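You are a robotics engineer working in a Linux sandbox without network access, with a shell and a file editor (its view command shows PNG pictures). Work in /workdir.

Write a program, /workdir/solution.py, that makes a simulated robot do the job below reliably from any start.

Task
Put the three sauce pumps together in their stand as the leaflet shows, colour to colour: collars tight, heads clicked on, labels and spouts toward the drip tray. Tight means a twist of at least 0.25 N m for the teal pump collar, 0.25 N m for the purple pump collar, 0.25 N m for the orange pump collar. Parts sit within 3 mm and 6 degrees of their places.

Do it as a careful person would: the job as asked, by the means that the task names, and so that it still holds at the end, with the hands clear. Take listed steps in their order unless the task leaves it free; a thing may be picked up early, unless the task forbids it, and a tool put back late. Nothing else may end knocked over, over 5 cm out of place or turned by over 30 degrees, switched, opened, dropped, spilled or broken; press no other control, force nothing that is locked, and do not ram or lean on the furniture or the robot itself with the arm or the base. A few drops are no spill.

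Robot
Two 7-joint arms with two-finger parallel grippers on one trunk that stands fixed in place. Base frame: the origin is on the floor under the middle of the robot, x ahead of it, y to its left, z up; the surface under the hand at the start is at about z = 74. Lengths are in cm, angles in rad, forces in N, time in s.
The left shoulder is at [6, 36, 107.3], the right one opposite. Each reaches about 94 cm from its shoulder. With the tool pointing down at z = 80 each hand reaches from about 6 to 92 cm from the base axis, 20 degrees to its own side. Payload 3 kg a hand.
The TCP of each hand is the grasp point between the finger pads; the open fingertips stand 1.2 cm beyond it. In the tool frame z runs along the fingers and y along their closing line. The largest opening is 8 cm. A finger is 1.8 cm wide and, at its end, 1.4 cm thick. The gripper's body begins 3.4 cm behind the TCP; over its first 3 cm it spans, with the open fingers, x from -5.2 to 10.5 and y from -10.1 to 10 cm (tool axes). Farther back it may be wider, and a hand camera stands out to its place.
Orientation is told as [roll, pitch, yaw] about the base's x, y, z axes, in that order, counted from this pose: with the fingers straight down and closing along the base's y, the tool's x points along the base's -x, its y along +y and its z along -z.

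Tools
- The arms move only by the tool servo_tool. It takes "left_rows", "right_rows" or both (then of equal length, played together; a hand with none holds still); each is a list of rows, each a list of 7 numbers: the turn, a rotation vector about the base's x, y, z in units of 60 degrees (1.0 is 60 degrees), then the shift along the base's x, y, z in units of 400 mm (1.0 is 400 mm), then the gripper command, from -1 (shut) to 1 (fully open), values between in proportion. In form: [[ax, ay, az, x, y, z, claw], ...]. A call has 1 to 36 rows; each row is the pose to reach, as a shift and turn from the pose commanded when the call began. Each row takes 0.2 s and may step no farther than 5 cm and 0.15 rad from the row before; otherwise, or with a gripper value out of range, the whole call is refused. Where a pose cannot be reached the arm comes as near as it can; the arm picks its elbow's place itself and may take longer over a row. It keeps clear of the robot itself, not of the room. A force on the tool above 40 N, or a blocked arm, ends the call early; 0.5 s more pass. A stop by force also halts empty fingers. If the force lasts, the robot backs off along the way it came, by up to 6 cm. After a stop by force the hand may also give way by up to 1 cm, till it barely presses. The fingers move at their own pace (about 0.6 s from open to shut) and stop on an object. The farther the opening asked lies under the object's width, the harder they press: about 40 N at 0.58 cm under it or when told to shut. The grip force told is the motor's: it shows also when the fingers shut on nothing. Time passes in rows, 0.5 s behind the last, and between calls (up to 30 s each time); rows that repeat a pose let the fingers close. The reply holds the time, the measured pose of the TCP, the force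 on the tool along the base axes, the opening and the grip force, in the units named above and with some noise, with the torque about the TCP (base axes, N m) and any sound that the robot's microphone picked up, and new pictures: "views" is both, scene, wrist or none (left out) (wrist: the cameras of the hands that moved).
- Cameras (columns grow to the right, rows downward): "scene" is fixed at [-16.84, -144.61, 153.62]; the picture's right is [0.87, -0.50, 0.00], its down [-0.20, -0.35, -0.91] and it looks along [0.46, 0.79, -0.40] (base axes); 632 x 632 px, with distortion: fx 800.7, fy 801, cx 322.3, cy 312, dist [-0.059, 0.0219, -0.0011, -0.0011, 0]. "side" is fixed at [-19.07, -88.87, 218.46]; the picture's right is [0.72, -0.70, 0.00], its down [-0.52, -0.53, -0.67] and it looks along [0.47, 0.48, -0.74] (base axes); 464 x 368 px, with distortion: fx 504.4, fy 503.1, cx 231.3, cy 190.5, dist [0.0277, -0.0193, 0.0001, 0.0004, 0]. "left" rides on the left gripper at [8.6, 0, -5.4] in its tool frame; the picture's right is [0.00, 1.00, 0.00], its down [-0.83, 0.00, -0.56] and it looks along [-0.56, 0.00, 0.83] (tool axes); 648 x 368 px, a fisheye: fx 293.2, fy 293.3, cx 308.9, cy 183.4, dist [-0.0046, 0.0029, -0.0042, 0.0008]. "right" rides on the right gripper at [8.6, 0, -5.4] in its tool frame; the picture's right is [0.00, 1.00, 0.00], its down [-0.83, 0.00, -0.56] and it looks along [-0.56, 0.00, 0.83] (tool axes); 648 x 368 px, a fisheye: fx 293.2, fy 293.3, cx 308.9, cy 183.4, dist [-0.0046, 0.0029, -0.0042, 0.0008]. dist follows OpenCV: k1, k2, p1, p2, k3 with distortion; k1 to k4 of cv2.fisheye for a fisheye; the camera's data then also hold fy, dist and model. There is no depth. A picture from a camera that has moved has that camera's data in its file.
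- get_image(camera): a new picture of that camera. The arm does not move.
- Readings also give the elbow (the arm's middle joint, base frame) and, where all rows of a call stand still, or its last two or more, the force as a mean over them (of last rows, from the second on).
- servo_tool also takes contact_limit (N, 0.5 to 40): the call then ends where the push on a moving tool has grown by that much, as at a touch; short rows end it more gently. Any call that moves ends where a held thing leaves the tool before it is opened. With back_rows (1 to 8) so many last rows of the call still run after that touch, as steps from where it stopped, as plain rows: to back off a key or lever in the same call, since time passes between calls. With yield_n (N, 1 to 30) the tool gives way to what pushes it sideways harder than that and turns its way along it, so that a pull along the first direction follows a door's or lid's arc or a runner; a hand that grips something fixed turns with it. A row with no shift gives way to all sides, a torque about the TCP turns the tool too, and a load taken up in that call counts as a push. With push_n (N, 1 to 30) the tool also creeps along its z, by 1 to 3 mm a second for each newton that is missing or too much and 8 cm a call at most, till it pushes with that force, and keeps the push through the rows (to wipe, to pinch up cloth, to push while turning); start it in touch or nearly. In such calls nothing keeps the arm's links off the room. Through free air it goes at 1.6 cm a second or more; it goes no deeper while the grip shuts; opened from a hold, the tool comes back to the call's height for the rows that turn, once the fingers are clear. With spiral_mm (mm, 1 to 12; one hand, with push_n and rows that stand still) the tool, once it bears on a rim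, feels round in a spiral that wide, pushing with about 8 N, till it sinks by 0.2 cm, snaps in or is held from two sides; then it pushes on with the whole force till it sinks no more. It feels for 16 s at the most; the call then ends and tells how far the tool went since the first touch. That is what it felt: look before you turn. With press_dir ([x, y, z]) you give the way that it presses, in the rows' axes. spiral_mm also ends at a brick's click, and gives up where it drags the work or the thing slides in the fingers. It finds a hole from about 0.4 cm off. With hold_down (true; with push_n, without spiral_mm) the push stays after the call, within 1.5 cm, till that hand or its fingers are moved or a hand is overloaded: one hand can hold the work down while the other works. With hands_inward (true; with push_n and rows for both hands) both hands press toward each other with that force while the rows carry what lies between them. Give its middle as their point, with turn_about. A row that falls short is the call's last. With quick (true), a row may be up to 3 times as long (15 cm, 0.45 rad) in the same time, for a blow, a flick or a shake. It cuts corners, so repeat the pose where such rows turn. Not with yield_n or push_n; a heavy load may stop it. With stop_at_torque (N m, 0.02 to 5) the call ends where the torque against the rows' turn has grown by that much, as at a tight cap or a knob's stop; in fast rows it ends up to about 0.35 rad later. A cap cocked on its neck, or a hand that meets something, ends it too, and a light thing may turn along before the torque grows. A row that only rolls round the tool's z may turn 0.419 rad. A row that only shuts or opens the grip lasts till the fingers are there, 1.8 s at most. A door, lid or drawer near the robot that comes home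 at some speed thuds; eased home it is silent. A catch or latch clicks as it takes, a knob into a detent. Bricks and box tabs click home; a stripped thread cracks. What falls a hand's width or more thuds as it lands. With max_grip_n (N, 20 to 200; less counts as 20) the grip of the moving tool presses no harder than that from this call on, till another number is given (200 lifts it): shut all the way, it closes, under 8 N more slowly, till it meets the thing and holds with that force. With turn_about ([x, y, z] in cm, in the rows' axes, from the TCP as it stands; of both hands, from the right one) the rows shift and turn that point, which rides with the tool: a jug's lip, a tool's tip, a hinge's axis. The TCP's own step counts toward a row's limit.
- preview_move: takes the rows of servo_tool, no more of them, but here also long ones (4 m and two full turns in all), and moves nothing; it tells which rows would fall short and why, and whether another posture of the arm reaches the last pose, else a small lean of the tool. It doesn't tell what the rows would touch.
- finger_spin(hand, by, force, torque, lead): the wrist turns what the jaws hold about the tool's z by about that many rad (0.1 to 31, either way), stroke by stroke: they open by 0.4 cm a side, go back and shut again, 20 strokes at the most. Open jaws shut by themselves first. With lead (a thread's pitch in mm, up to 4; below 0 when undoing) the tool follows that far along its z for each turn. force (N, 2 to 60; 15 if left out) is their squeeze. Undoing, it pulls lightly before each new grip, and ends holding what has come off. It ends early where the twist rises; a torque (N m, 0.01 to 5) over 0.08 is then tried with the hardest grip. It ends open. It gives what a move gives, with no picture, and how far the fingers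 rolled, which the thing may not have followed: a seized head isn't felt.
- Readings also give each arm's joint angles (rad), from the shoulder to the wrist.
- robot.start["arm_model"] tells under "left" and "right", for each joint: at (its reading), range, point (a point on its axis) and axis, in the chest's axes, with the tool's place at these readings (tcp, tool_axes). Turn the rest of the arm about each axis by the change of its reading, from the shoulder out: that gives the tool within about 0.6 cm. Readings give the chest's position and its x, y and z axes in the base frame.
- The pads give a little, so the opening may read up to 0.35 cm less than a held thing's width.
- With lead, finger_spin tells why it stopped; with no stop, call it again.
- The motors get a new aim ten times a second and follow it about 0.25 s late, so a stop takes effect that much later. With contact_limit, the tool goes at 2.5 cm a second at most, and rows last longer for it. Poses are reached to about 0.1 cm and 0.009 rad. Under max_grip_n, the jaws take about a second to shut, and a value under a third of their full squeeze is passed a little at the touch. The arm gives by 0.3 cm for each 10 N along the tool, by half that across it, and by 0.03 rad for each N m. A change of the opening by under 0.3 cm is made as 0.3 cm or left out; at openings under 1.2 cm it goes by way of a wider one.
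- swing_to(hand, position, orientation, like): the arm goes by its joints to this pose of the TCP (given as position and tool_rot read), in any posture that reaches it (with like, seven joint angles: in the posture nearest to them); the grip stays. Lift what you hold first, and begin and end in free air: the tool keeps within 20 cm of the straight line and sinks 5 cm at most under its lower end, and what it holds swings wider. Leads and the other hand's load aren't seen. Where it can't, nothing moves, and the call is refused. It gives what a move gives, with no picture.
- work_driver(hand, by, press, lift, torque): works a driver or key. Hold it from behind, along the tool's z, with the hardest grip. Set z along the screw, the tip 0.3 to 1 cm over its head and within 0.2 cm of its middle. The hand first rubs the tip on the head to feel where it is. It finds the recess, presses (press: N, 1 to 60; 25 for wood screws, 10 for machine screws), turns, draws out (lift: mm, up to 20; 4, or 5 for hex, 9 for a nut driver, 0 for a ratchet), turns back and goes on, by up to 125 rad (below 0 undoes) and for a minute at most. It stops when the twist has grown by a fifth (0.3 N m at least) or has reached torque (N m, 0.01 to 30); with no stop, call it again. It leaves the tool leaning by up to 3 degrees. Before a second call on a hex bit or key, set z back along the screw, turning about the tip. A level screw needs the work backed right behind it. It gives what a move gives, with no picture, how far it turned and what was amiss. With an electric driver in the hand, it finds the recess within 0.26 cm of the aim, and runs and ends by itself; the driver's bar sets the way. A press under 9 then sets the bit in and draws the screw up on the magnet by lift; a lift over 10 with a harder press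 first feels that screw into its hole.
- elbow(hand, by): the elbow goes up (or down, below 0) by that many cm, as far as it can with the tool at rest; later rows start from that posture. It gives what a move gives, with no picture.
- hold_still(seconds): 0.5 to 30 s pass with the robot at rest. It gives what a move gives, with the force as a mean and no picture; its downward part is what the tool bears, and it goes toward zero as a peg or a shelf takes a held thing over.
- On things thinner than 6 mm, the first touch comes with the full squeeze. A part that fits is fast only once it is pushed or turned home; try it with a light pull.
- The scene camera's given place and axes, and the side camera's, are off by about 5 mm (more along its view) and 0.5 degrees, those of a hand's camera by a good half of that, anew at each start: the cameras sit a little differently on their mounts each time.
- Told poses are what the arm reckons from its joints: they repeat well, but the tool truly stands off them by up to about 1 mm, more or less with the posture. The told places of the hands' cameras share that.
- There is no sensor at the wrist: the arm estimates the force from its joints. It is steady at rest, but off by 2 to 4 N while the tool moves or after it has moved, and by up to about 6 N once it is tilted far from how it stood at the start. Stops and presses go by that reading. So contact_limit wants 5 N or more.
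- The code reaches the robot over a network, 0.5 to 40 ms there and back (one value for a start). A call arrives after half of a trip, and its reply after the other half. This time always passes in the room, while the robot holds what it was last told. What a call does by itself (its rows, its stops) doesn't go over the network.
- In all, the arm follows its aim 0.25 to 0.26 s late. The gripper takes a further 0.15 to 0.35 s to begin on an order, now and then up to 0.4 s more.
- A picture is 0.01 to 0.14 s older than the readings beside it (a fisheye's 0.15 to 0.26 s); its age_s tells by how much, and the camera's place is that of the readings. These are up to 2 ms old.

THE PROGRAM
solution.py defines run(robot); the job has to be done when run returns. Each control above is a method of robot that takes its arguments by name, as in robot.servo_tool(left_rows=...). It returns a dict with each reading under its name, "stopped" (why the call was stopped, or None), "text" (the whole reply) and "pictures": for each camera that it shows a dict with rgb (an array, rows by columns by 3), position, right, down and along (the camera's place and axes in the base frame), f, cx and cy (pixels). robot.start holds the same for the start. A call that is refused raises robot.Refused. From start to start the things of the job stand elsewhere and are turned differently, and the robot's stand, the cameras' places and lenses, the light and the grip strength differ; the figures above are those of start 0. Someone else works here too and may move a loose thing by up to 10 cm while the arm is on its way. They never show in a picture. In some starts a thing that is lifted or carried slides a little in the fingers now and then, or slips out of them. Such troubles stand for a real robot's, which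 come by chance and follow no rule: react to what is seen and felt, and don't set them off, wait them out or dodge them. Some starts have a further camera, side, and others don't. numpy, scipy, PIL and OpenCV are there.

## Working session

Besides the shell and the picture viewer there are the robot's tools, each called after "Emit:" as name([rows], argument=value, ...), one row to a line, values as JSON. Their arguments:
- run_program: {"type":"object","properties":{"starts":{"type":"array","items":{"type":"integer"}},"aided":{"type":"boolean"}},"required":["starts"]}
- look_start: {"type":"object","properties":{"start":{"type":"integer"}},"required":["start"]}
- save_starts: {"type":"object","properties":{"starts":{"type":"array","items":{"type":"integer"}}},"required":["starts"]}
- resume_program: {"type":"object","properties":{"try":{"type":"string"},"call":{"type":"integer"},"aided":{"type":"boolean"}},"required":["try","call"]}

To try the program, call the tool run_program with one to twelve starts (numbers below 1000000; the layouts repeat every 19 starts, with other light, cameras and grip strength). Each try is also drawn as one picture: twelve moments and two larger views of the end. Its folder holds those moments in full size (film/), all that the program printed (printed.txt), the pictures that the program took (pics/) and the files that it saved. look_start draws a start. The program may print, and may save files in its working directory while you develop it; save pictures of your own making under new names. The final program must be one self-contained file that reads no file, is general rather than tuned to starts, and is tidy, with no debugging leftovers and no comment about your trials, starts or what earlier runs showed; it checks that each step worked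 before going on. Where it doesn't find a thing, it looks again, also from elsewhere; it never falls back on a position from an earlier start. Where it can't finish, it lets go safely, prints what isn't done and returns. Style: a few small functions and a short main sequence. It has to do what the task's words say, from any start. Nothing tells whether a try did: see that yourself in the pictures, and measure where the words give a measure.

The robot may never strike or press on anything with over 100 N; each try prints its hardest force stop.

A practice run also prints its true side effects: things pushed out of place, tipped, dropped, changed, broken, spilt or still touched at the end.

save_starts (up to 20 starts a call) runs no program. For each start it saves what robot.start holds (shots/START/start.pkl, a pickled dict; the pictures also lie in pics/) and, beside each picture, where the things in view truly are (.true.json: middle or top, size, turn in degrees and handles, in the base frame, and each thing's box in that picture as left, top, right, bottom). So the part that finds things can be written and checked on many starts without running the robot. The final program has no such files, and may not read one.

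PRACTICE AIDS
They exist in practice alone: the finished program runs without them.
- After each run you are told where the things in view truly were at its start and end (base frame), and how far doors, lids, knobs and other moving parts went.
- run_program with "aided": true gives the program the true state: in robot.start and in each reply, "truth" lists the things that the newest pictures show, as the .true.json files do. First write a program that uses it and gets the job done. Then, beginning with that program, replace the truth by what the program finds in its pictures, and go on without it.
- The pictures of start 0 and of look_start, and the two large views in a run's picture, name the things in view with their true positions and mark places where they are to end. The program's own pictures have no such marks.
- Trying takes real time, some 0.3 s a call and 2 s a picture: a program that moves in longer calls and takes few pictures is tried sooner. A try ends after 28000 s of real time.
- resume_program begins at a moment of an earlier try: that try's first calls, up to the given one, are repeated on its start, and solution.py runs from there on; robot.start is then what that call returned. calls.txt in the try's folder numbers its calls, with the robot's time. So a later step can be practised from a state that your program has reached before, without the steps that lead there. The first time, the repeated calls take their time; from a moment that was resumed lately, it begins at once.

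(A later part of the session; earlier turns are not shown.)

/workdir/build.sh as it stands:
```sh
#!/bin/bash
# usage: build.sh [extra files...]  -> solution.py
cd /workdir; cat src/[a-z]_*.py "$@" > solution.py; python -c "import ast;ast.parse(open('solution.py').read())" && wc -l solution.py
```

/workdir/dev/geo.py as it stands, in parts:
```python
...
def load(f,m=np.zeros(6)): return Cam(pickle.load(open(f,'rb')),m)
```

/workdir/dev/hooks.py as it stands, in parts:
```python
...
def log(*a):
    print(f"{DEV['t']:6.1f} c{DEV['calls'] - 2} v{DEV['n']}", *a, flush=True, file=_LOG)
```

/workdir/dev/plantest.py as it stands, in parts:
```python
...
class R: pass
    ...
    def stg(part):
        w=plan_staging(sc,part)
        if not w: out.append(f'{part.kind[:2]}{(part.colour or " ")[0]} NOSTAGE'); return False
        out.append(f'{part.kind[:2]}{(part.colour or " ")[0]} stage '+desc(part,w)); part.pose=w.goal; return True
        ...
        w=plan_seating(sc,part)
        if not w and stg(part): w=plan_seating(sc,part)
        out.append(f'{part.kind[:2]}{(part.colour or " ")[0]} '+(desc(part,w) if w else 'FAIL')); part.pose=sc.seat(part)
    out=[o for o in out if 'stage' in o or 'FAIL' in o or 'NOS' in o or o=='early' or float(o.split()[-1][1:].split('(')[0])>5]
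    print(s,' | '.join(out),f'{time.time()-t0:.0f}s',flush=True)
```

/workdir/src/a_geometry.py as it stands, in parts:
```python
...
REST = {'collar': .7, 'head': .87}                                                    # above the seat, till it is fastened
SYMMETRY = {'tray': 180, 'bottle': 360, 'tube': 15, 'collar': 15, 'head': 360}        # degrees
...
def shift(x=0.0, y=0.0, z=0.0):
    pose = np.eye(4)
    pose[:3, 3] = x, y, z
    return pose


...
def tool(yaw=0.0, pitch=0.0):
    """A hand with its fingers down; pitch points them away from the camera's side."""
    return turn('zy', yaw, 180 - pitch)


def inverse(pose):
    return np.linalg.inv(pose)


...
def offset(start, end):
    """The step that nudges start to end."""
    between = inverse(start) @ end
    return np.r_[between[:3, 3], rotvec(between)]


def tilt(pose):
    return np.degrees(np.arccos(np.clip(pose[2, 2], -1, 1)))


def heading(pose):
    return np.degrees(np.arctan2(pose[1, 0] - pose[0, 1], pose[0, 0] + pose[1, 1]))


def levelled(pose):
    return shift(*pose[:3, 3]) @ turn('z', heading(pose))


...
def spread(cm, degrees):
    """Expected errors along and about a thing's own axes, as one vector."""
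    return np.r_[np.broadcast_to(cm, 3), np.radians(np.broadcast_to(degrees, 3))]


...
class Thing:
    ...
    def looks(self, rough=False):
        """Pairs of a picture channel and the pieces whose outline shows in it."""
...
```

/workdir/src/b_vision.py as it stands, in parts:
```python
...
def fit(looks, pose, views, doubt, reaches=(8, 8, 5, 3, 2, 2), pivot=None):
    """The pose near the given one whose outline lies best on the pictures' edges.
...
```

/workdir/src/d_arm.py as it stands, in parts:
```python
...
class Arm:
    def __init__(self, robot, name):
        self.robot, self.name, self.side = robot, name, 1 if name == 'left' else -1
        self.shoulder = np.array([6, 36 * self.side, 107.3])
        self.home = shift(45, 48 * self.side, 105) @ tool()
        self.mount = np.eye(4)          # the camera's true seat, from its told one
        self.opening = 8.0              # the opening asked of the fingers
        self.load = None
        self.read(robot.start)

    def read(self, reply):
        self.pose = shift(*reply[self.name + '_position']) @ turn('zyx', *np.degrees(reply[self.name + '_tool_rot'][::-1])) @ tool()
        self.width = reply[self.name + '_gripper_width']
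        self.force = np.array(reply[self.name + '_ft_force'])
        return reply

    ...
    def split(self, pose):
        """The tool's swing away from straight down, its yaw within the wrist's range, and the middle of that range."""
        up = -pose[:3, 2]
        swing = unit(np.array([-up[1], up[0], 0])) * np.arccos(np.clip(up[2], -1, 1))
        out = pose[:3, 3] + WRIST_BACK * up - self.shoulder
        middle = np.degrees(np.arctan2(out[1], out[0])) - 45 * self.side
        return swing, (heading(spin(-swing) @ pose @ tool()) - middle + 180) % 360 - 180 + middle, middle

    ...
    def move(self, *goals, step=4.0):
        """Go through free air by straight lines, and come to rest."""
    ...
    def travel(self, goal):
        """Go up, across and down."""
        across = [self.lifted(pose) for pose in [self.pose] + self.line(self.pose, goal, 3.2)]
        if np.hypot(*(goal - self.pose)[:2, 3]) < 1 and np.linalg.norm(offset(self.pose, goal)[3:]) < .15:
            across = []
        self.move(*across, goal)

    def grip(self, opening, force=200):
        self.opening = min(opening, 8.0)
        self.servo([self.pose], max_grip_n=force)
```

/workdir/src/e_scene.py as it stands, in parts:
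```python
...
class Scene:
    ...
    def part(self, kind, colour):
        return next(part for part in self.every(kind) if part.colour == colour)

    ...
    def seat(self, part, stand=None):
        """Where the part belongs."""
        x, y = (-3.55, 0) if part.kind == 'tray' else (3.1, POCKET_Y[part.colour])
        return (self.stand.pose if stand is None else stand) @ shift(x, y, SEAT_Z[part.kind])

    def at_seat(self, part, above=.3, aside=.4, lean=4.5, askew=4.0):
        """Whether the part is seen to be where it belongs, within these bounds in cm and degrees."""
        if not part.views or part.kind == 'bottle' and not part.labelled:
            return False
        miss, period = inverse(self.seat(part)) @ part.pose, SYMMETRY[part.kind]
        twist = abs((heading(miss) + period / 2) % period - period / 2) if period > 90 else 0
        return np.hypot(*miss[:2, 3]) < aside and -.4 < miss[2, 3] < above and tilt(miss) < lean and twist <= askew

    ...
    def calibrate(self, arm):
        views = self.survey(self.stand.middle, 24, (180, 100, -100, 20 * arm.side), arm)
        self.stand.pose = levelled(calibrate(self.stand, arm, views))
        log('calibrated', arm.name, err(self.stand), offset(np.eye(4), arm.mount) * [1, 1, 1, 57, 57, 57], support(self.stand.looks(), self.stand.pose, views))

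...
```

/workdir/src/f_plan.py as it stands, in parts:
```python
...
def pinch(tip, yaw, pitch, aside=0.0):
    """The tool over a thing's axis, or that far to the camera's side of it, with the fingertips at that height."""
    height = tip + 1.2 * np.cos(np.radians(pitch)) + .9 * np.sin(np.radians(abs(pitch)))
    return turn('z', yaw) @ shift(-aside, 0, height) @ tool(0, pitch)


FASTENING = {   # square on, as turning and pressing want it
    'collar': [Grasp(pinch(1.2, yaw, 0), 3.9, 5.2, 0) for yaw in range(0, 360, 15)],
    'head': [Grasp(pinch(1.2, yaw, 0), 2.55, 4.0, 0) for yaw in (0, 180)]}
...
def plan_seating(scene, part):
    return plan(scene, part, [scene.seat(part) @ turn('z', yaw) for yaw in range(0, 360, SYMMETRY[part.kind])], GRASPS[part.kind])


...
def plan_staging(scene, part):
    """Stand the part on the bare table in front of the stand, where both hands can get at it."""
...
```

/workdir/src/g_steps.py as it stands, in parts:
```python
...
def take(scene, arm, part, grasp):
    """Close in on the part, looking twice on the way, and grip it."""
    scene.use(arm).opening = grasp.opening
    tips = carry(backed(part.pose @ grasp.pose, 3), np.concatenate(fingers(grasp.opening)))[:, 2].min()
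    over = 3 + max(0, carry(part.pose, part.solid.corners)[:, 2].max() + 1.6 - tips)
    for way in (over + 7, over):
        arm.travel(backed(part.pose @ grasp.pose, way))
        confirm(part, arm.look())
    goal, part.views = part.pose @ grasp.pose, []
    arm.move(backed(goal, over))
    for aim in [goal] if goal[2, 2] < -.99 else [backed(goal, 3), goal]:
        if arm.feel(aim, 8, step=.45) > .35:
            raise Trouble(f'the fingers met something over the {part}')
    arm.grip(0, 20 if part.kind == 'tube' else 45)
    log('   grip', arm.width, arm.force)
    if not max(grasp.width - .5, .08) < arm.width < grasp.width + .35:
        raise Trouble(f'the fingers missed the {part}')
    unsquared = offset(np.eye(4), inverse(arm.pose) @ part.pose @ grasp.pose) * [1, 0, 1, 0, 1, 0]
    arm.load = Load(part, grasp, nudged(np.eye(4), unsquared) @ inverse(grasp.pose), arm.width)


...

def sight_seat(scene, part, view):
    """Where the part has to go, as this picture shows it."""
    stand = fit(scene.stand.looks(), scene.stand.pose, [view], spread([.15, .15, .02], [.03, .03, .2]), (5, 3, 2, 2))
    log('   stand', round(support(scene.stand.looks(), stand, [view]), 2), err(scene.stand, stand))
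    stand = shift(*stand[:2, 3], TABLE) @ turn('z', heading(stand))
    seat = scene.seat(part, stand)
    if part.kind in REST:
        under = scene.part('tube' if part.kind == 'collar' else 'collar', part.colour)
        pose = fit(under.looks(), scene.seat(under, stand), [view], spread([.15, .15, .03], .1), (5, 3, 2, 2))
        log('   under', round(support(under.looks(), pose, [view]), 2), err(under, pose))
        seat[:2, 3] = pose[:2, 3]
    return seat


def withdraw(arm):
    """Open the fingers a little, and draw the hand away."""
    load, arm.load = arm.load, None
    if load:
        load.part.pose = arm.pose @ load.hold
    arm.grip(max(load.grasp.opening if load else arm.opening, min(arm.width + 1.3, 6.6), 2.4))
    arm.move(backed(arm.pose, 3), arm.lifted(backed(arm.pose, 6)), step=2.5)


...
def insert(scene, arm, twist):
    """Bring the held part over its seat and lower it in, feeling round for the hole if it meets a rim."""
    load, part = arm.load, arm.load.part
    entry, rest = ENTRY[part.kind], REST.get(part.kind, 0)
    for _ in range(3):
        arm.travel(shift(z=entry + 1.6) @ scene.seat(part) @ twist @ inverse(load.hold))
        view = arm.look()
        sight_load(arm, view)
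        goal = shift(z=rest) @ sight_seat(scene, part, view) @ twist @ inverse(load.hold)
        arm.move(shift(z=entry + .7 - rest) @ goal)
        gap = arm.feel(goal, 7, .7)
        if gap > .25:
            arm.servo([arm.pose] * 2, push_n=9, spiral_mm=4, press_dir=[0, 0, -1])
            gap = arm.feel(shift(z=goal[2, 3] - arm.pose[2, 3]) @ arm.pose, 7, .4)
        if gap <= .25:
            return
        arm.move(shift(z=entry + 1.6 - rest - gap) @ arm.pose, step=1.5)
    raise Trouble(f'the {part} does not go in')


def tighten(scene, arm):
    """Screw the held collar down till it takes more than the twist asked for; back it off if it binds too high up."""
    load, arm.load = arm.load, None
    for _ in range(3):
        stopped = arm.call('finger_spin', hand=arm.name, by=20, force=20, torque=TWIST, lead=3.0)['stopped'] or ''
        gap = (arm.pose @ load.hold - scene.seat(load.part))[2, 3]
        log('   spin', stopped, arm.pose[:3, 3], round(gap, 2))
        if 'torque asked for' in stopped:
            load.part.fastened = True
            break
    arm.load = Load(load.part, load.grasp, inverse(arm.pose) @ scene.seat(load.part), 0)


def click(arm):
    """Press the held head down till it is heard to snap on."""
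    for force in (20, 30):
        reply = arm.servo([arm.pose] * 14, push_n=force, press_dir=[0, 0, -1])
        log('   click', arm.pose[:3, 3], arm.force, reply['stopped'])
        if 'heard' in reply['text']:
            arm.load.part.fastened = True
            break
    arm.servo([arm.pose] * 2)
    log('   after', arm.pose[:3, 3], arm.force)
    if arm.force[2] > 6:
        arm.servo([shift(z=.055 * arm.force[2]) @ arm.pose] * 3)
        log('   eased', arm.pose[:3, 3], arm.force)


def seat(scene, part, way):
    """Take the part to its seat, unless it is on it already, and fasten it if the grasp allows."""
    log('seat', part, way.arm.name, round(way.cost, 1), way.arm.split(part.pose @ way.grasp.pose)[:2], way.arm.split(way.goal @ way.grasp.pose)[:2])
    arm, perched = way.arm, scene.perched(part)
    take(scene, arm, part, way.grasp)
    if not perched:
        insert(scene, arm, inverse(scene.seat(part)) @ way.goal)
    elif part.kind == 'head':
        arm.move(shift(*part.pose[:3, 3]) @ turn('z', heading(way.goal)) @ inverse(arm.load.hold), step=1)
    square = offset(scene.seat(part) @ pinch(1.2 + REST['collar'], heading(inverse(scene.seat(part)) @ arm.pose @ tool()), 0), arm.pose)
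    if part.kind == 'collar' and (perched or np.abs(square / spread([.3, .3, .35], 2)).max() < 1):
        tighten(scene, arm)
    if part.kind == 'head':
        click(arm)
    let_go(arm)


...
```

```bash
cd /workdir && export OMP_NUM_THREADS=1 OPENBLAS_NUM_THREADS=1 && cat > dev/ed.py <<'E'
def edit(p,*pairs):
    p='/workdir/'+p; s=open(p).read()
    for a,b in pairs:
        assert a in s,(p,a)
        s=s.replace(a,b)
    open(p,'w').write(s)
def between(p,a,b,new):
    p='/workdir/'+p; s=open(p).read(); i=s.index(a); j=s.index(b,i) if b else len(s)
    open(p,'w').write(s[:i]+new+s[j:])
E
python - <<'E'
exec(open('dev/ed.py').read())
edit('src/g_steps.py',
("    arm.grip(max(load.grasp.opening if load else arm.opening, min(arm.width + 1.3, 6.6), 2.4))\n","    arm.grip(load.grasp.opening if load else arm.opening or max(arm.width + 1.3, 2.4))\n"),
("""    elif part.kind == 'head':
        arm.move(""","""    else:
        arm.move("""),
("""    square = offset(scene.seat(part) @ pinch(1.2 + REST['collar'], heading(inverse(scene.seat(part)) @ arm.pose @ tool()), 0), arm.pose)
    if part.kind == 'collar' and (perched or np.abs(square / spread([.3, .3, .35], 2)).max() < 1):
""","""    if part.kind == 'collar' and (perched or square(arm)):
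"""),
("def tighten(","""def square(arm):
    \"\"\"Whether the hand stands on the held collar's axis, as it must for turning it.\"\"\"
    wanted = inverse(FASTENING['collar'][0].pose)[:3, 3]
    return tilt(arm.pose @ tool()) < 2.5 and (abs(arm.load.hold[:3, 3] - wanted) < [.25, .25, .4]).all()


def tighten("""),
("    if not perched:\n        insert(","    if not perched:\n        part.fastened = False\n        insert("),
("""        if 'heard' in reply['text']:
            arm.load.part.fastened = True
            break
""","""        if 'heard' in reply['text']:
            break
    arm.load.part.fastened = True
"""),
("def sight_seat(scene, part, view):","def sight_seat(scene, part, view):"),
("fit(scene.stand.looks(), scene.stand.pose, [view]","fit(scene.stand.looks(), view.arm.stand, [view]"),
("arm.travel(shift(z=entry + 1.6) @ scene.seat(part) @ twist","arm.travel(shift(z=entry + 1.6) @ scene.seat(part, arm.stand) @ twist"),
("gap = (arm.pose @ load.hold - scene.seat(load.part))[2, 3]","gap = (arm.pose @ load.hold - scene.seat(load.part))[2, 3]"),
("inverse(arm.pose) @ scene.seat(load.part), 0)","inverse(arm.pose) @ scene.seat(load.part, arm.stand), 0)"))
edit('src/e_scene.py',("self.stand.pose = levelled(calibrate(","self.stand.pose = arm.stand = levelled(calibrate("),
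("inverse(self.seat(part)) @ part.pose, SYMMETRY","inverse(self.seat(part, part.views[-1].arm.stand)) @ part.pose, SYMMETRY"))
edit('src/d_arm.py',("        self.opening = 8.0              #","        self.stand = None               # the stand's pose as this arm reckons it\n        self.opening = 8.0              #"))
edit('dev/plantest.py',("        if not w and stg(part): w=plan_seating(sc,part)\n","        d=plan_staging(sc,part) if not w or w.cost>5.5 else None\n        if (not w or d and d.cost<w.cost-1.5) and stg(part): w=plan_seating(sc,part)\n"),("split('(')[0])>5]","split('(')[0])>5.3]"))
E
(python dev/plantest.py 'range(0,10)' > tmp/o1 2>&1 & python dev/plantest.py 'range(10,19)' > tmp/o2 2>&1; wait); cat tmp/o1 tmp/o2
```

```text
0 bop stage l2.2(-17/10>-60/10) 30s
1 early | coo stage r3.8(105/31>75/0) 28s
2 early | coo stage r2.3(90/28>60/0) 28s
3 early | coo stage r3.9(90/26>60/12) | early | het stage r12.9(150/30>92/30) | boo l6.8(90/45>0/45) 25s
4 cot r5.9(-43/20>45/20) 22s
5 boo stage l2.2(-6/0>-60/0) 28s
6 early | coo stage r6.9(-76/25>75/15) | early | het NOSTAGE | boo l7.8(90/35>-0/55) | het NOSTAGE | het FAIL 27s
7 bop stage l5.7(90/45>-60/45) | bot stage l4.4(-90/17>-60/45) 29s
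8 early | coo stage r2.7(90/33>60/0) 32s
9  28s
10 tr  stage l4.0(-83/0>-90/0) | early | coo stage r2.7(105/27>45/0) 27s
11 boo stage l4.1(-186/10>-60/10) 23s
12 cot r5.5(3/20>45/20) 23s
13 early | coo stage r2.1(90/27>60/0) 28s
14 boo stage l1.8(-6/0>-60/0) 28s
15  28s
16 coo r5.6(31/28>45/28) 29s
17 coo r5.6(-48/20>45/20) 30s
18  27s
```

```bash
cd /workdir && ./build.sh dev/hooks.py && python -m pyflakes solution.py 2>/dev/null | head
```

```text
1299 solution.py
```

Emit:
run_program(starts=[57,58,59,60,61,64], aided=true)

```text
start 57: the program ran to its end; ended at 879 s after 297 calls; force stops 0; side effects: none; picture: runs/016_start57/film.png
truly, at the start (base frame, cm): teal tasting bottle middle [81.6, 28.6, 80.6], turned 94.0 degrees; teal pump tube middle [77.8, -46.8, 82.8], turned 90.0 degrees; purple tasting bottle middle [79.7, 10.5, 80.6], turned 163.0 degrees; purple pump tube middle [77.8, -31.2, 82.8], turned 90.0 degrees; orange tasting bottle middle [67.3, 24.1, 80.6], turned 100.0 degrees; orange pump tube middle [77.8, -39.0, 82.8], turned 90.0 degrees; steel drip tray middle [56.4, 25.3, 76.0], turned 111.0 degrees; teal pump collar middle [69.8, -39.0, 76.2], turned 90.0 degrees; teal pump head middle [58.9, -31.2, 76.5], turned -90.0 degrees; purple pump collar middle [67.7, -47.4, 76.2], turned 146.0 degrees; purple pump head middle [56.8, -37.5, 76.5], turned -132.0 degrees; orange pump collar middle [70.7, -32.5, 76.2], turned 126.0 degrees; orange pump head middle [59.0, -46.8, 76.5], turned -90.0 degrees; grey bottle board middle [68.1, 20.5, 74.6], turned -89.0 degrees; pump stand middle [67.0, -9.0, 75.5], turned -90.0 degrees; pump leaflet middle [94.8, -7.4, 87.3], turned -90.0 degrees
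truly, at the end (base frame, cm): teal tasting bottle middle [69.8, -0.4, 80.4], turned -89.0 degrees; teal pump tube middle [69.9, -0.4, 83.4], turned 116.0 degrees; purple tasting bottle middle [69.9, -9.0, 80.4], turned -90.0 degrees; purple pump tube middle [69.9, -8.9, 83.4], turned 114.0 degrees; orange tasting bottle middle [69.9, -17.4, 80.4], turned -89.0 degrees; orange pump tube middle [69.9, -17.4, 83.4], turned 80.0 degrees; steel drip tray middle [63.2, -8.9, 75.8], turned 90.0 degrees; teal pump collar middle [69.8, -0.4, 85.4], turned -61.0 degrees; teal pump head middle [67.6, -0.5, 89.9], turned -89.0 degrees; purple pump collar middle [69.9, -9.0, 85.4], turned -16.0 degrees; purple pump head middle [67.6, -9.0, 89.9], turned -90.0 degrees; orange pump collar middle [69.9, -17.4, 85.4], turned -55.0 degrees; orange pump head middle [67.5, -17.4, 89.9], turned -90.0 degrees; grey parts board middle [67.3, -39.0, 79.6], turned -90.0 degrees
no hand can get at the teal collar
no hand can get at the teal collar
no hand can get at the teal collar
no hand can get at the teal collar
no hand can get at the teal collar
no hand can get at the teal collar
no hand can get at the teal collar
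no hand can get at the teal collar
no hand can get at the teal collar
no hand can get at the teal collar
no hand can get at the teal collar
no hand can get at the teal collar
no hand can get at the teal collar
no hand can get at the teal collar
Not done: teal collar

start 58: the program ran to its end; ended at 891 s after 327 calls; force stops 0; side effects: none; picture: runs/016_start58/film.png
truly, at the start (base frame, cm): teal tasting bottle middle [79.6, 43.9, 80.6], turned -117.0 degrees; teal pump tube middle [77.8, -31.8, 82.8], turned 90.0 degrees; purple tasting bottle middle [77.0, 35.9, 80.6], turned -90.0 degrees; purple pump tube middle [77.8, -16.2, 82.8], turned 90.0 degrees; orange tasting bottle middle [67.5, 43.7, 80.6], turned 67.0 degrees; orange pump tube middle [77.8, -24.0, 82.8], turned 90.0 degrees; steel drip tray middle [53.4, 29.5, 76.0], turned -5.0 degrees; teal pump collar middle [69.8, -24.0, 76.2], turned 90.0 degrees; teal pump head middle [58.9, -16.2, 76.5], turned -90.0 degrees; purple pump collar middle [71.1, -32.3, 76.2], turned 126.0 degrees; purple pump head middle [60.9, -21.8, 76.5], turned 64.0 degrees; orange pump collar middle [72.3, -11.2, 75.9], turned 166.0 degrees; orange pump head middle [58.9, -31.8, 76.5], turned -90.0 degrees; grey parts board middle [67.3, -24.0, 79.6], turned -90.0 degrees; grey bottle board middle [67.7, 33.6, 74.6], turned -88.0 degrees; pump stand middle [67.0, 6.0, 75.5], turned -90.0 degrees
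truly, at the end (base frame, cm): teal tasting bottle middle [70.1, 14.5, 80.4], turned -89.0 degrees; teal pump tube middle [70.1, 14.5, 83.4], turned 126.0 degrees; purple tasting bottle middle [70.1, 6.1, 80.4], turned -89.0 degrees; purple pump tube middle [70.1, 6.0, 83.4], turned 101.0 degrees; orange tasting bottle middle [70.1, -2.5, 80.4], turned -89.0 degrees; orange pump tube middle [70.1, -2.4, 83.4], turned 80.0 degrees; steel drip tray middle [63.4, 5.9, 75.8], turned -90.0 degrees; teal pump collar middle [70.1, 14.5, 85.4], turned -87.0 degrees; teal pump head middle [67.8, 14.5, 89.9], turned -91.0 degrees; purple pump collar middle [70.1, 6.1, 85.4], turned -49.0 degrees; purple pump head middle [67.7, 6.0, 89.9], turned -90.0 degrees; orange pump collar middle [70.1, -2.5, 85.4], turned -79.0 degrees; orange pump head middle [67.8, -2.4, 89.9], turned -90.0 degrees; grey bottle board middle [67.7, 33.6, 74.6], turned -88.0 degrees; grey parts board middle [67.3, -24.0, 79.6], turned -90.0 degrees
the teal collar is not where it was
All three pumps stand assembled.

start 59: the program ran to its end; ended at 914 s after 323 calls; force stops 0; side effects: none; picture: runs/016_start59/film.png
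truly, at the start (base frame, cm): teal tasting bottle middle [79.6, 29.6, 80.6], turned 101.0 degrees; teal pump tube middle [77.8, -31.8, 82.8], turned 90.0 degrees; purple tasting bottle middle [69.6, 34.5, 80.6], turned -154.0 degrees; purple pump tube middle [77.8, -16.2, 82.8], turned 90.0 degrees; orange tasting bottle middle [80.0, 38.6, 80.6], turned -169.0 degrees; orange pump tube middle [77.8, -24.0, 82.8], turned 90.0 degrees; steel drip tray middle [52.2, 35.5, 75.9], turned -63.0 degrees; teal pump collar middle [71.9, -23.8, 76.2], turned 67.0 degrees; teal pump head middle [62.4, -16.1, 76.5], turned 26.0 degrees; purple pump collar middle [69.8, -31.8, 76.2], turned 90.0 degrees; purple pump head middle [61.6, -23.4, 76.5], turned 82.0 degrees; orange pump collar middle [68.7, -11.0, 75.8], turned -80.0 degrees; orange pump head middle [61.5, -32.0, 76.5], turned 11.0 degrees; grey parts board middle [67.3, -24.0, 79.6], turned -90.0 degrees; pump stand middle [67.0, 6.0, 75.5], turned -90.0 degrees; grey bottle board middle [67.3, 36.0, 74.6], turned -90.0 degrees
truly, at the end (base frame, cm): teal tasting bottle middle [70.0, 14.6, 80.4], turned -89.0 degrees; teal pump tube middle [70.0, 14.5, 83.4], turned 117.0 degrees; purple tasting bottle middle [70.1, 6.1, 80.4], turned -90.0 degrees; purple pump tube middle [70.0, 6.1, 83.4], turned 90.0 degrees; orange tasting bottle middle [70.1, -2.4, 80.4], turned -90.0 degrees; orange pump tube middle [70.2, -2.4, 83.4], turned 109.0 degrees; steel drip tray middle [63.5, 6.0, 75.8], turned -90.0 degrees; teal pump collar middle [70.0, 14.6, 85.4], turned -137.0 degrees; teal pump head middle [67.7, 14.6, 89.9], turned -91.0 degrees; purple pump collar middle [70.1, 6.1, 85.4], turned -49.0 degrees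; purple pump head middle [67.7, 6.1, 89.9], turned -91.0 degrees; orange pump collar middle [70.1, -2.4, 85.4], turned 29.0 degrees; orange pump head middle [67.8, -2.5, 89.9], turned -90.0 degrees; grey bottle board middle [67.3, 36.0, 74.6], turned -90.0 degrees; grey parts board middle [67.3, -24.0, 79.6], turned -90.0 degrees
All three pumps stand assembled.

start 60: the program ran to its end; ended at 1266 s after 431 calls; force stops 0; side effects: none; picture: runs/016_start60/film.png
truly, at the start (base frame, cm): teal tasting bottle middle [85.4, 31.7, 80.6], turned -12.0 degrees; teal pump tube middle [82.8, -41.8, 82.8], turned 90.0 degrees; purple tasting bottle middle [73.0, 15.8, 80.6], turned -174.0 degrees; purple pump tube middle [82.8, -26.2, 82.8], turned 90.0 degrees; orange tasting bottle middle [73.6, 45.6, 76.6], turned -158.0 degrees; orange pump tube middle [82.8, -34.0, 82.8], turned 90.0 degrees; steel drip tray middle [64.3, 26.3, 76.0], turned -89.0 degrees; teal pump collar middle [73.2, -44.7, 76.2], turned -49.0 degrees; teal pump head middle [75.2, -32.4, 76.5], turned -2.0 degrees; purple pump collar middle [66.2, -47.2, 75.7], turned 73.0 degrees; purple pump head middle [65.3, -33.3, 76.5], turned 34.0 degrees; orange pump collar middle [73.2, -21.3, 76.0], turned 106.0 degrees; orange pump head middle [64.0, -41.8, 76.5], turned -90.0 degrees; grey bottle board middle [73.3, 26.4, 74.6], turned -89.0 degrees; grey parts board middle [72.3, -34.0, 79.6], turned -90.0 degrees; pump stand middle [72.0, -4.0, 75.5], turned -90.0 degrees
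truly, at the end (base frame, cm): teal tasting bottle middle [75.1, 4.5, 80.4], turned -91.0 degrees; teal pump tube middle [75.1, 4.4, 83.4], turned 110.0 degrees; purple tasting bottle middle [75.1, -4.0, 80.4], turned -90.0 degrees; purple pump tube middle [75.1, -4.0, 83.4], turned 107.0 degrees; orange tasting bottle middle [75.0, -12.4, 80.4], turned -90.0 degrees; orange pump tube middle [75.0, -12.5, 83.4], turned 107.0 degrees; steel drip tray middle [68.3, -3.9, 75.8], turned -91.0 degrees; teal pump collar middle [75.1, 4.5, 85.4], turned 140.0 degrees; teal pump head middle [58.3, -0.5, 75.3], turned 162.0 degrees; purple pump collar middle [75.1, -4.0, 85.4], turned -158.0 degrees; purple pump head middle [72.7, -4.0, 89.9], turned -90.0 degrees; orange pump collar middle [75.0, -12.4, 85.4], turned -175.0 degrees; orange pump head middle [72.7, -12.5, 90.0], turned -90.0 degrees; grey parts board middle [72.3, -34.0, 79.6], turned -90.0 degrees
the orange head is not where it was
the teal head is not where it was
no hand can get at the teal head
no hand can get at the teal head
no hand can get at the teal head
no hand can get at the teal head
no hand can get at the teal head
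no hand can get at the teal head
no hand can get at the teal head
no hand can get at the teal head
no hand can get at the teal head
no hand can get at the teal head
no hand can get at the teal head
no hand can get at the teal head
Not done: teal head

start 61: the program ran to its end; ended at 872 s after 319 calls; force stops 0; side effects: none; picture: runs/016_start61/film.png
truly, at the start (base frame, cm): teal tasting bottle middle [69.9, 23.2, 80.6], turned 144.0 degrees; teal pump tube middle [77.8, -36.8, 82.8], turned 90.0 degrees; purple tasting bottle middle [79.7, 40.2, 80.6], turned -90.0 degrees; purple pump tube middle [77.8, -21.2, 82.8], turned 90.0 degrees; orange tasting bottle middle [67.1, 42.7, 80.6], turned 35.0 degrees; orange pump tube middle [77.8, -29.0, 82.8], turned 90.0 degrees; steel drip tray middle [52.3, 26.6, 75.9], turned 100.0 degrees; teal pump collar middle [71.5, -20.0, 76.2], turned 107.0 degrees; teal pump head middle [65.5, -42.0, 76.5], turned 0.0 degrees; purple pump collar middle [72.6, -35.0, 76.2], turned 110.0 degrees; purple pump head middle [60.3, -28.2, 76.5], turned 170.0 degrees; orange pump collar middle [64.6, -16.3, 76.0], turned -95.0 degrees; orange pump head middle [58.9, -36.8, 76.5], turned -90.0 degrees; grey bottle board middle [67.3, 31.0, 74.6], turned -90.0 degrees; pump stand middle [67.0, 1.0, 75.5], turned -90.0 degrees; grey parts board middle [67.3, -29.0, 79.6], turned -90.0 degrees
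truly, at the end (base frame, cm): teal tasting bottle middle [70.2, 9.6, 80.4], turned -90.0 degrees; teal pump tube middle [70.1, 9.5, 83.4], turned 114.0 degrees; purple tasting bottle middle [70.1, 1.1, 80.4], turned -89.0 degrees; purple pump tube middle [70.2, 1.0, 83.4], turned 89.0 degrees; orange tasting bottle middle [70.1, -7.4, 80.4], turned -89.0 degrees; orange pump tube middle [70.1, -7.5, 83.4], turned 115.0 degrees; steel drip tray middle [63.3, 0.9, 75.8], turned 90.0 degrees; teal pump collar middle [70.2, 9.6, 85.4], turned 0.0 degrees; teal pump head middle [67.8, 9.5, 89.9], turned -90.0 degrees; purple pump collar middle [70.1, 1.1, 85.4], turned -58.0 degrees; purple pump head middle [67.9, 1.0, 89.9], turned -90.0 degrees; orange pump collar middle [70.1, -7.4, 85.4], turned 27.0 degrees; orange pump head middle [67.8, -7.4, 89.9], turned -90.0 degrees; grey bottle board middle [67.3, 31.0, 74.6], turned -90.0 degrees; grey parts board middle [67.3, -29.0, 79.6], turned -90.0 degrees
All three pumps stand assembled.

start 64: the program ran to its end; ended at 874 s after 351 calls; force stops 0; side effects: none; picture: runs/016_start64/film.png
truly, at the start (base frame, cm): teal tasting bottle middle [71.7, 10.1, 79.1], turned 90.0 degrees; teal pump tube middle [77.8, -41.8, 82.8], turned 90.0 degrees; purple tasting bottle middle [68.4, 45.9, 76.6], turned 2.0 degrees; purple pump tube middle [77.8, -26.2, 82.8], turned 90.0 degrees; orange tasting bottle middle [80.5, 34.9, 80.6], turned -163.0 degrees; orange pump tube middle [77.8, -34.0, 82.8], turned 90.0 degrees; steel drip tray middle [52.8, 31.5, 76.0], turned -23.0 degrees; teal pump collar middle [69.4, -37.1, 76.2], turned -105.0 degrees; teal pump head middle [58.9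, -26.2, 76.5], turned -90.0 degrees; purple pump collar middle [70.4, -44.3, 76.2], turned -111.0 degrees; purple pump head middle [59.9, -34.6, 76.5], turned 84.0 degrees; orange pump collar middle [66.6, -26.2, 76.2], turned 67.0 degrees; orange pump head middle [58.9, -41.8, 76.5], turned -90.0 degrees; grey parts board middle [67.3, -34.0, 79.6], turned -90.0 degrees; grey bottle board middle [67.8, 26.5, 74.6], turned -87.0 degrees; pump stand middle [67.0, -4.0, 75.5], turned -90.0 degrees
truly, at the end (base frame, cm): teal tasting bottle middle [70.2, 4.6, 80.4], turned -90.0 degrees; teal pump tube middle [70.2, 4.6, 83.4], turned 120.0 degrees; purple tasting bottle middle [70.1, -4.1, 80.4], turned -90.0 degrees; purple pump tube middle [70.0, -4.1, 83.4], turned 85.0 degrees; orange tasting bottle middle [70.1, -12.5, 80.4], turned -89.0 degrees; orange pump tube middle [70.2, -12.5, 83.4], turned 67.0 degrees; steel drip tray middle [63.5, -4.0, 75.8], turned -90.0 degrees; teal pump collar middle [70.2, 4.6, 85.4], turned 121.0 degrees; teal pump head middle [67.8, 4.6, 89.8], turned -90.0 degrees; purple pump collar middle [76.1, -36.8, 76.2], turned -111.0 degrees; purple pump head middle [59.9, -34.6, 76.5], turned 83.0 degrees; orange pump collar middle [70.1, -12.5, 85.4], turned -105.0 degrees; orange pump head middle [67.8, -12.5, 89.9], turned -89.0 degrees; grey parts board middle [67.3, -34.0, 79.6], turned -90.0 degrees; grey bottle board middle [67.8, 26.5, 74.6], turned -87.0 degrees
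the purple collar is not where it was
no hand can get at the purple collar
no hand can get at the purple collar
no hand can get at the purple collar
no hand can get at the purple collar
no hand can get at the purple collar
no hand can get at the purple collar
no hand can get at the purple collar
no hand can get at the purple collar
no hand can get at the purple collar
no hand can get at the purple collar
no hand can get at the purple collar
no hand can get at the purple collar
Not done: purple collar, purple head
```

```bash
cd /workdir; cat > dev/brief.sh <<'E'
#!/bin/bash
# brief.sh RUN : the notable lines of a log
grep -E "TROUBLE|stage |heard|since the first|inspect|scan|near" runs/$1/log.txt | awk 'NR>13' | cut -c1-${2:-170} | uniq -f3 | head -${3:-40}
E
chmod +x dev/brief.sh; for s in 57 60 64; do echo == $s; dev/brief.sh 016_start$s; done
```

```text
== 57
 107.4 c46 v24 scan tray 0.84 [56.32 25.48 76.  ] yaw 19.9 tilt 0.0 ERR [-0.08  0.18 -0.  ] yaw -1.1 truetilt 0
 159.7 c66 v31       [left p=[60.96 -6.74 76.87] w=0.24 F=[-0.8  0.   1.1]] ['the left tool went since the first touch: [-0.29, 0.28, -0.21]', 'stopped in row 2 (left han
 203.5 c86 v36 stage purple bottle left 2.2 (array([-0.05, -0.17,  0.  ]), np.float64(-16.460403462304484)) [47.98 -8.79 74.  ]
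 550.7 c215 v70       [right p=[69.73 -8.97 87.46] w=3.84 F=[2.3 1.  6.1]] ['the right tool went since the first touch: [-0.2, -0.09, -0.04]']
 671.0 c232 v74       [right p=[69.84 -0.25 87.44] w=3.9 F=[2.6 0.1 7.2]] ['the right tool went since the first touch: [-0.02, 0.04, 0.0]']
 774.1 c249 v78       [right p=[ 69.98 -17.42  90.85] w=2.46 F=[-3.4 -1.4 19.3]] ['heard: snap']
 801.3 c266 v82       [right p=[70.07 -8.9  90.86] w=2.46 F=[-3.4 -0.4 19.9]] ['heard: snap']
 828.4 c283 v86       [right p=[70.   -0.42 90.84] w=2.46 F=[-0.4 -1.9 19.5]] ['heard: snap']
 844.2 c295 v90 inspect tray 0.79 [63.14 -8.86 76.  ] yaw -0.3 tilt 0.0 ERR [-0.06  0.04  0.2 ] yaw -0.3 truetilt 0
 844.2 c295 v90 inspect orange collar 0.68 [ 69.94 -17.35  85.43] yaw 1.9 tilt 3.8 ERR [0.04 0.05 0.03] yaw 0.0 truetilt 0
 844.2 c295 v90 inspect purple collar 0.76 [69.95 -8.91 85.49] yaw -5.3 tilt 2.6 ERR [0.05 0.09 0.09] yaw 0.0 truetilt 0
 844.2 c295 v90 inspect teal collar 0.73 [69.84 -0.38 85.46] yaw 2.9 tilt 4.8 ERR [0.04 0.02 0.06] yaw 0.0 truetilt 0
 844.2 c295 v90 TROUBLE no hand can get at the teal collar
 844.2 c295 v90 inspect orange head 0.66 [ 67.53 -17.37  89.94] yaw 0.4 tilt 1.1 ERR [0.03 0.03 0.04] yaw 0.4 truetilt 1
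 844.2 c295 v90 inspect purple head 0.74 [67.52 -8.89 89.92] yaw 0.4 tilt 1.5 ERR [-0.08  0.11  0.02] yaw 0.4 truetilt 1
 844.2 c295 v90 inspect teal head 0.71 [67.57 -0.42 90.03] yaw 0.7 tilt 2.2 ERR [-0.03  0.08  0.13] yaw -0.3 truetilt 2
== 60
 133.6 c62 v32 scan bottle 0.71 [72.95 15.89 80.45] yaw 7.7 tilt 0.9
 133.6 c62 v32 scan bottle 0.6 [73.59 45.48 76.55] yaw 111.7 tilt 90.0
 153.5 c70 v36   near bottle 0.77 [73.56 45.62 76.56] yaw 112.1 tilt 90.0
 153.5 c70 v36 scan tray 0.74 [64.2  26.34 76.  ] yaw 0.8 tilt 0.0 ERR [-0.1   0.04  0.  ] yaw -0.2 truetilt 0
 200.5 c93 v44 stage orange collar right 4.0 (array([-0.65,  0.02,  0.  ]), np.float64(88.29686725995357)) [52.97 -3.89 74.  ]
 233.2 c109 v48 stage teal head right 13.0 (array([-0.26, -0.45,  0.  ]), np.float64(149.7469585089363)) [52.97 -3.89 74.  ]
 335.7 c163 v63 inspect teal bottle 0.6 [75.04  4.59 80.43] yaw -0.3 tilt 1.9 ERR [-0.06 -0.01  0.03] yaw -0.3 truetilt 0
 351.4 c171 v67 stage bottle left 6.5 (array([-0.73, -0.29,  0.  ]), np.float64(112.05931841890971)) [ 48.95 -12.88  74.  ]
 451.1 c209 v78       [right p=[ 74.94 -12.32  82.8 ] w=5.18 F=[ 2.5 -4.4  2.2]] ['the right tool went since the first touch: [-0.38, 0.14, 0.0]']
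1082.1 c337 v111 TROUBLE the orange head is not where it was
1103.2 c349 v116 scan orange head 0.89 [ 69.29 -40.93  76.13] yaw 1.2 tilt 10.7 ERR [-0.01 -0.03 -0.07] yaw 0.2 truetilt 11
1119.9 c357 v120   near orange head 0.88 [ 69.29 -40.92  76.15] yaw 0.9 tilt 10.4 ERR [-0.01 -0.02 -0.05] yaw -0.1 truetilt 11
1146.0 c370 v123       [right p=[ 75.09 -12.42  90.76] w=2.48 F=[-2.8 -3.2 19.7]] ['heard: snap']
1176.5 c387 v127       [right p=[75.21 -3.92 90.88] w=2.48 F=[-2.5 -4.1 19.8]] ['heard: snap']
1195.6 c396 v129 TROUBLE the teal head is not where it was
1222.3 c409 v134 scan teal head 0.75 [58.3 -0.5 75.3] yaw -110.6 tilt 180.0 ERR [-0.  0.  0.] yaw -2.6 truetilt 180
1239.1 c417 v138   near teal head 0.75 [58.27 -0.47 75.3 ] yaw -113.1 tilt 180.0 ERR [-0.03  0.03  0.  ] yaw -5.1 truetilt 180
1239.1 c417 v138 TROUBLE no hand can get at the teal head
1250.2 c423 v141 inspect tray 0.81 [68.2  -3.97 76.  ] yaw -1.0 tilt 0.0 ERR [-0.1  -0.07  0.2 ] yaw -0.0 truetilt 0
1250.2 c423 v141 inspect orange collar 0.61 [ 75.01 -12.44  85.35] yaw 0.6 tilt 6.0 ERR [ 0.01 -0.04 -0.05] yaw 0.0 truetilt 0
1259.7 c429 v144 inspect orange collar 0.7 [ 75.   -12.43  85.51] yaw 3.0 tilt 2.1 ERR [-0.   -0.03  0.11] yaw 0.0 truetilt 0
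1259.7 c429 v144 inspect purple collar 0.77 [75.05 -3.99 85.44] yaw 2.2 tilt 1.8 ERR [-0.05  0.01  0.04] yaw 0.0 truetilt 0
1259.7 c429 v144 inspect teal collar 0.8 [75.11  4.51 85.38] yaw 3.1 tilt 4.1 ERR [ 0.01  0.01 -0.02] yaw 0.0 truetilt 0
1259.7 c429 v144 inspect orange head 0.64 [ 72.59 -12.44  90.01] yaw -0.2 tilt 1.9 ERR [-0.11  0.06  0.01] yaw -0.2 truetilt 3
1259.7 c429 v144 inspect purple head 0.75 [72.68 -3.96 89.91] yaw 0.2 tilt 2.3 ERR [-0.02  0.04  0.01] yaw 0.2 truetilt 2
== 64
 121.5 c54 v28 scan bottle 0.57 [68.36 45.83 76.55] yaw 92.5 tilt 90.0
 140.2 c62 v32   near bottle 0.79 [68.36 45.94 76.56] yaw 92.4 tilt 90.0
 140.2 c62 v32 scan tray 0.74 [52.74 31.58 75.88] yaw 66.3 tilt 5.6 ERR [-0.06  0.08 -0.12] yaw -0.7 truetilt 6
 161.7 c70 v36   near tray 0.77 [52.76 31.54 75.86] yaw 66.5 tilt 6.1 ERR [-0.04  0.04 -0.14] yaw -0.5 truetilt 6
 226.2 c97 v43       [left p=[ 70.1  -12.42  82.95] w=5.18 F=[0.  0.8 0.9]] ['the left tool went since the first touch: [-0.1, 0.05, -1.77]', 'stopped in row 2 (left hand
 232.2 c102 v44 stage purple bottle left 5.8 (array([-0.78, -0.03,  0.  ]), np.float64(92.36207621838611)) [48.01 -3.87 74.  ]
 292.0 c133 v52 stage teal bottle left 3.9 (array([ 0.5 , -0.31,  0.  ]), np.float64(-105.22225906823361)) [48.01 -3.87 74.  ]
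 475.1 c219 v75       [right p=[ 69.71 -12.93  87.65] w=3.88 F=[ 1.9 -0.9  0.5]] ['the right tool went since the first touch: [0.03, 0.01, -0.53]', 'stopped in row 2 (rig
 576.1 c239 v81 TROUBLE the purple collar is not where it was
 597.3 c251 v86 scan purple collar 0.68 [ 76.1  -36.71  76.2 ] yaw -167.1 tilt 0.0 ERR [-0.    0.09  0.  ] yaw 0.0 truetilt 0
 612.2 c259 v90   near purple collar 0.67 [ 76.1  -36.75  76.2 ] yaw -2.6 tilt 0.0 ERR [0.   0.05 0.  ] yaw 0.0 truetilt 0
 612.2 c259 v90 TROUBLE no hand can get at the purple collar
 759.3 c286 v97       [right p=[ 70.25 -12.47  90.84] w=2.44 F=[-1.  -4.7 18.4]] ['heard: snap']
 775.3 c297 v101 inspect orange head 0.71 [ 67.81 -12.47  89.82] yaw 1.1 tilt 2.8 ERR [ 0.01  0.03 -0.08] yaw 0.1 truetilt 2
 798.0 c309 v104       [right p=[70.24  4.63 91.07] w=2.44 F=[-1.7 -4.9 18.9]] ['heard: snap']
 820.2 c321 v108 inspect teal head 0.68 [67.8   5.01 89.83] yaw -7.7 tilt 2.8 ERR [-0.1   0.11 -0.07] yaw 0.3 truetilt 1
 858.9 c343 v114 inspect tray 0.76 [63.39 -4.04 76.  ] yaw 0.2 tilt 0.0 ERR [-0.11 -0.04  0.2 ] yaw 0.2 truetilt 0
 858.9 c343 v114 inspect orange collar 0.57 [ 70.23 -12.44  85.29] yaw 2.5 tilt 5.9 ERR [ 0.13  0.06 -0.11] yaw 0.0 truetilt 0
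 868.3 c349 v117 inspect orange collar 0.68 [ 70.08 -12.4   85.49] yaw 1.1 tilt 1.8 ERR [-0.02  0.1   0.09] yaw 0.0 truetilt 0
 868.3 c349 v117 inspect teal collar 0.7 [70.11  4.63 85.44] yaw 1.8 tilt 4.4 ERR [-0.09  0.03  0.04] yaw 0.0 truetilt 0
 868.3 c349 v117 inspect orange head 0.63 [ 67.87 -12.47  89.94] yaw 1.4 tilt 0.9 ERR [0.07 0.03 0.04] yaw 0.4 truetilt 1
 868.3 c349 v117 inspect teal head 0.71 [67.75  4.68 89.85] yaw 0.0 tilt 2.6 ERR [-0.05  0.08  0.05] yaw 0.0 truetilt 1
```

```bash
cd /workdir && cat runs/016_start*/log.txt | grep -E "spin" | awk '{print $NF}' | tr '\n' ' '; echo; grep -A14 "seat orange head" runs/016_start58/log.txt | tail -9 | cut -c1-200; grep -A22 "seat orange head" runs/016_start58/log.txt | tail -8 | cut -c1-200
```

```text
0.01 -0.0 0.46 0.09 0.32 0.27 0.07 -0.01 -0.12 0.09 0.23 0.31 0.32 0.12 0.08 -0.03 -0.01 0.15 0.04 0.09 0.5 -0.04 0.08 
 772.9 c267 v87    grip 2.47 [ 1.7  0.7 -0.9]
 777.2 c269 v88    in hand 0.65 0.65 0.2 [-0.11  0.05 -0.09 -0.24 -1.04  0.28] was [67.62 -2.51 92.75] yaw 0.0 tilt 0.2 ERR [ 0.02 -0.01 -0.05] yaw 0.0 truetilt 1 now [67.75 -2.44 92.79] yaw -0.3 tilt
 777.2 c269 v88    stand 0.63 [66.97  5.95 75.5 ] yaw -0.1 tilt 0.0 ERR [-0.03 -0.05 -0.  ] yaw -0.1 truetilt 0
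 777.2 c269 v88    under 0.67 [70.16 -2.54 85.4 ] yaw -0.1 tilt 0.0 ERR [ 0.06 -0.04  0.  ] yaw 0.0 truetilt 0
 781.0 c271 v88    feel -0.28 [-0.5  0.3  0.6] stopped in row 7 (right hand): the force on the tool changed
 784.3 c272 v88       [right p=[70.26 -2.42 90.85] w=2.47 F=[-4.1 -1.9 20.8]] ['heard: snap']
 784.3 c272 v88    click [70.26 -2.42 90.85] [-4.1 -1.9 20.8] None
 785.2 c273 v88    after [70.26 -2.41 90.85] [-4.1 -1.7 20.5]
 786.4 c274 v88    eased [70.17 -2.51 90.86] [0.6 0.3 2.4]
 789.2 c277 v89    let go 0.5 [-0.05  0.05 -0.01 -0.06 -0.32 -0.33] [67.78 -2.41 89.77] yaw -0.5 tilt 0.5 ERR [-0.02 -0.01 -0.13] yaw -0.5 truetilt 1
 789.2 c277 v89 DONE orange head [67.78 -2.41 89.77] yaw -0.5 tilt 0.5 ERR [-0.02 -0.01 -0.13] yaw -0.5 truetilt 1
 789.2 c277 v89 seat purple head right 4.2 (array([0., 0., 0.]), np.float64(154.07395323712706)) (array([ 0., -0.,  0.]), np.float64(0.0757851109665495))
 797.9 c279 v90    confirm [0.87 0.92] 0.05
 797.9 c279 v90    refit [ 60.88 -21.89  76.5 ] yaw 154.2 tilt 0.0 ERR [-0.02 -0.09 -0.  ] yaw 0.2 truetilt 0
 799.4 c281 v91    confirm [0.87 0.91] 0.02
 799.4 c281 v91    refit [ 60.87 -21.9   76.5 ] yaw 154.1 tilt 0.0 ERR [-0.03 -0.1  -0.  ] yaw 0.1 truetilt 0
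 802.6 c283 v91    feel -0.01 [-2.1  0.5  0.1] 
```

```bash
cd /workdir && for s in 57 58 59 60 61 64; do echo "$s: $(grep 'in hand' runs/016_start$s/log.txt | awk '{printf "%s(%s) ", $8, $7}')"; done; grep -A12 "stage teal head" runs/016_start60/log.txt | cut -c1-250;  grep -B3 -A3 "teal head is not" runs/016_start60/log.txt | cut -c1-200
```

```text
57: 0.23(0.67) 0.19(0.76) 0.2(0.75) 0.51(0.57) 0.24(0.55) 0.23(0.57) 0.11(0.57) 0.17(0.56) 0.4(0.67) 0.14(0.79) 0.26(0.76) 0.2(0.69) 0.25(0.64) 0.23(0.76) 
58: 0.12(0.61) 0.13(0.9) 0.32(0.64) 0.13(0.4) 0.12(0.9) 0.32(0.61) 0.2(0.64) 0.27(0.63) 0.15(0.53) 0.45(0.6) 0.18(0.55) 0.2(0.65) 0.26(0.6) 0.25(0.68) 
59: 0.51(0.65) 0.12(0.7) 0.12(0.87) 0.05(0.91) 0.15(0.92) 0.07(0.58) 0.16(0.6) 0.69(0.72) 0.12(0.55) 0.12(0.79) 0.33(0.68) 0.21(0.74) 0.13(0.78) 0.31(0.78) 
60: 0.19(0.61) 0.15(0.57) 0.88(0.3) 0.17(0.91) 0.15(0.59) 0.3(0.57) 0.47(0.8) 0.28(0.61) 0.25(0.63) 0.75(0.6) 0.26(0.54) 0.2(0.8) 0.46(0.66) 0.2(0.69) 0.1(0.67) 
61: 0.28(0.68) 0.62(0.57) 0.12(0.91) 0.27(0.9) 0.09(0.56) 0.25(0.63) 0.3(0.58) 0.72(0.77) 0.36(0.65) 0.28(0.7) 0.17(0.7) 0.33(0.87) 0.15(0.71) 
64: 0.58(0.68) 0.09(0.82) 0.66(0.63) 0.47(0.51) 0.21(0.67) 0.26(0.85) 0.44(0.59) 0.21(0.6) 0.31(0.61) 0.99(0.55) 0.12(0.83) 0.31(0.62) 0.29(0.27) 
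 233.2 c109 v48 stage teal head right 13.0 (array([-0.26, -0.45,  0.  ]), np.float64(149.7469585089363)) [52.97 -3.89 74.  ]
 245.7 c111 v49    confirm [0.91 0.91] 0.02
 245.7 c111 v49    refit [ 75.17 -32.47  76.5 ] yaw 87.8 tilt 0.0 ERR [-0.03 -0.07 -0.  ] yaw -0.2 truetilt 0
 247.2 c113 v50    confirm [0.93 0.93] 0.02
 247.2 c113 v50    refit [ 75.16 -32.48  76.5 ] yaw 87.8 tilt 0.0 ERR [-0.04 -0.08 -0.  ] yaw -0.2 truetilt 0
 249.4 c115 v50    feel -0.02 [ 0.  -1.1 -1.2] 
 251.3 c116 v50    feel 0.0 [-0.9 -0.8 -0.8] 
 252.2 c117 v50    grip 2.45 [-0.7 -0.4 -0.6]
 262.5 c120 v51    in hand 0.3 0.3 0.88 [-0.13  0.04  0.57 -0.07 -4.79  0.03] was [53.04 -1.63 78.34] yaw -90.5 tilt 0.0 ERR [ 0.74 -0.03  0.24] yaw -14.5 truetilt 8 now [53.01 -1.56 77.62] yaw -90.5 tilt 4.8 ERR [ 0.71  0.04 -0.48] yaw -14.5 truetil
 266.0 c123 v51    feel 1.72 [ 0.9 -0.1 -0.3] stopped in row 3 (right hand): the force on the tool changed
 269.7 c126 v52    let go 0.83 [-0.12 -0.46 -0.02  0.84 -0.53 14.36] [51.97 -1.53 76.95] yaw -75.6 tilt 1.3 ERR [-0.03 -0.03 -0.35] yaw 0.4 truetilt 0
 269.7 c126 v52 seat purple bottle left 2.9 (array([-0.19, -0.01,  0.  ]), np.float64(-82.22620323734931)) (array([-0.  , -0.17,  0.  ]), np.float64(-0.13929340887520425))
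 279.4 c129 v53    confirm [0.58 0.72] 0.01
1183.0 c393 v128 DONE purple head [72.73 -3.92 89.72] yaw -0.1 tilt 0.4 ERR [ 0.03  0.08 -0.18] yaw -0.1 truetilt 2
1183.0 c393 v128 seat teal head left 2.1 (array([-0.01, -0.02,  0.  ]), np.float64(-75.60473248713052)) (array([-0., -0.,  0.]), np.float64(-0.13929340887520425))
1195.6 c396 v129    confirm [0. 0.] 0.0
1195.6 c396 v129 TROUBLE the teal head is not where it was
1222.3 c409 v134 scan teal head 0.75 [58.3 -0.5 75.3] yaw -110.6 tilt 180.0 ERR [-0.  0.  0.] yaw -2.6 truetilt 180
1239.1 c417 v138   near teal head 0.75 [58.27 -0.47 75.3 ] yaw -113.1 tilt 180.0 ERR [-0.03  0.03  0.  ] yaw -5.1 truetilt 180
1239.1 c417 v138 TROUBLE no hand can get at the teal head
```

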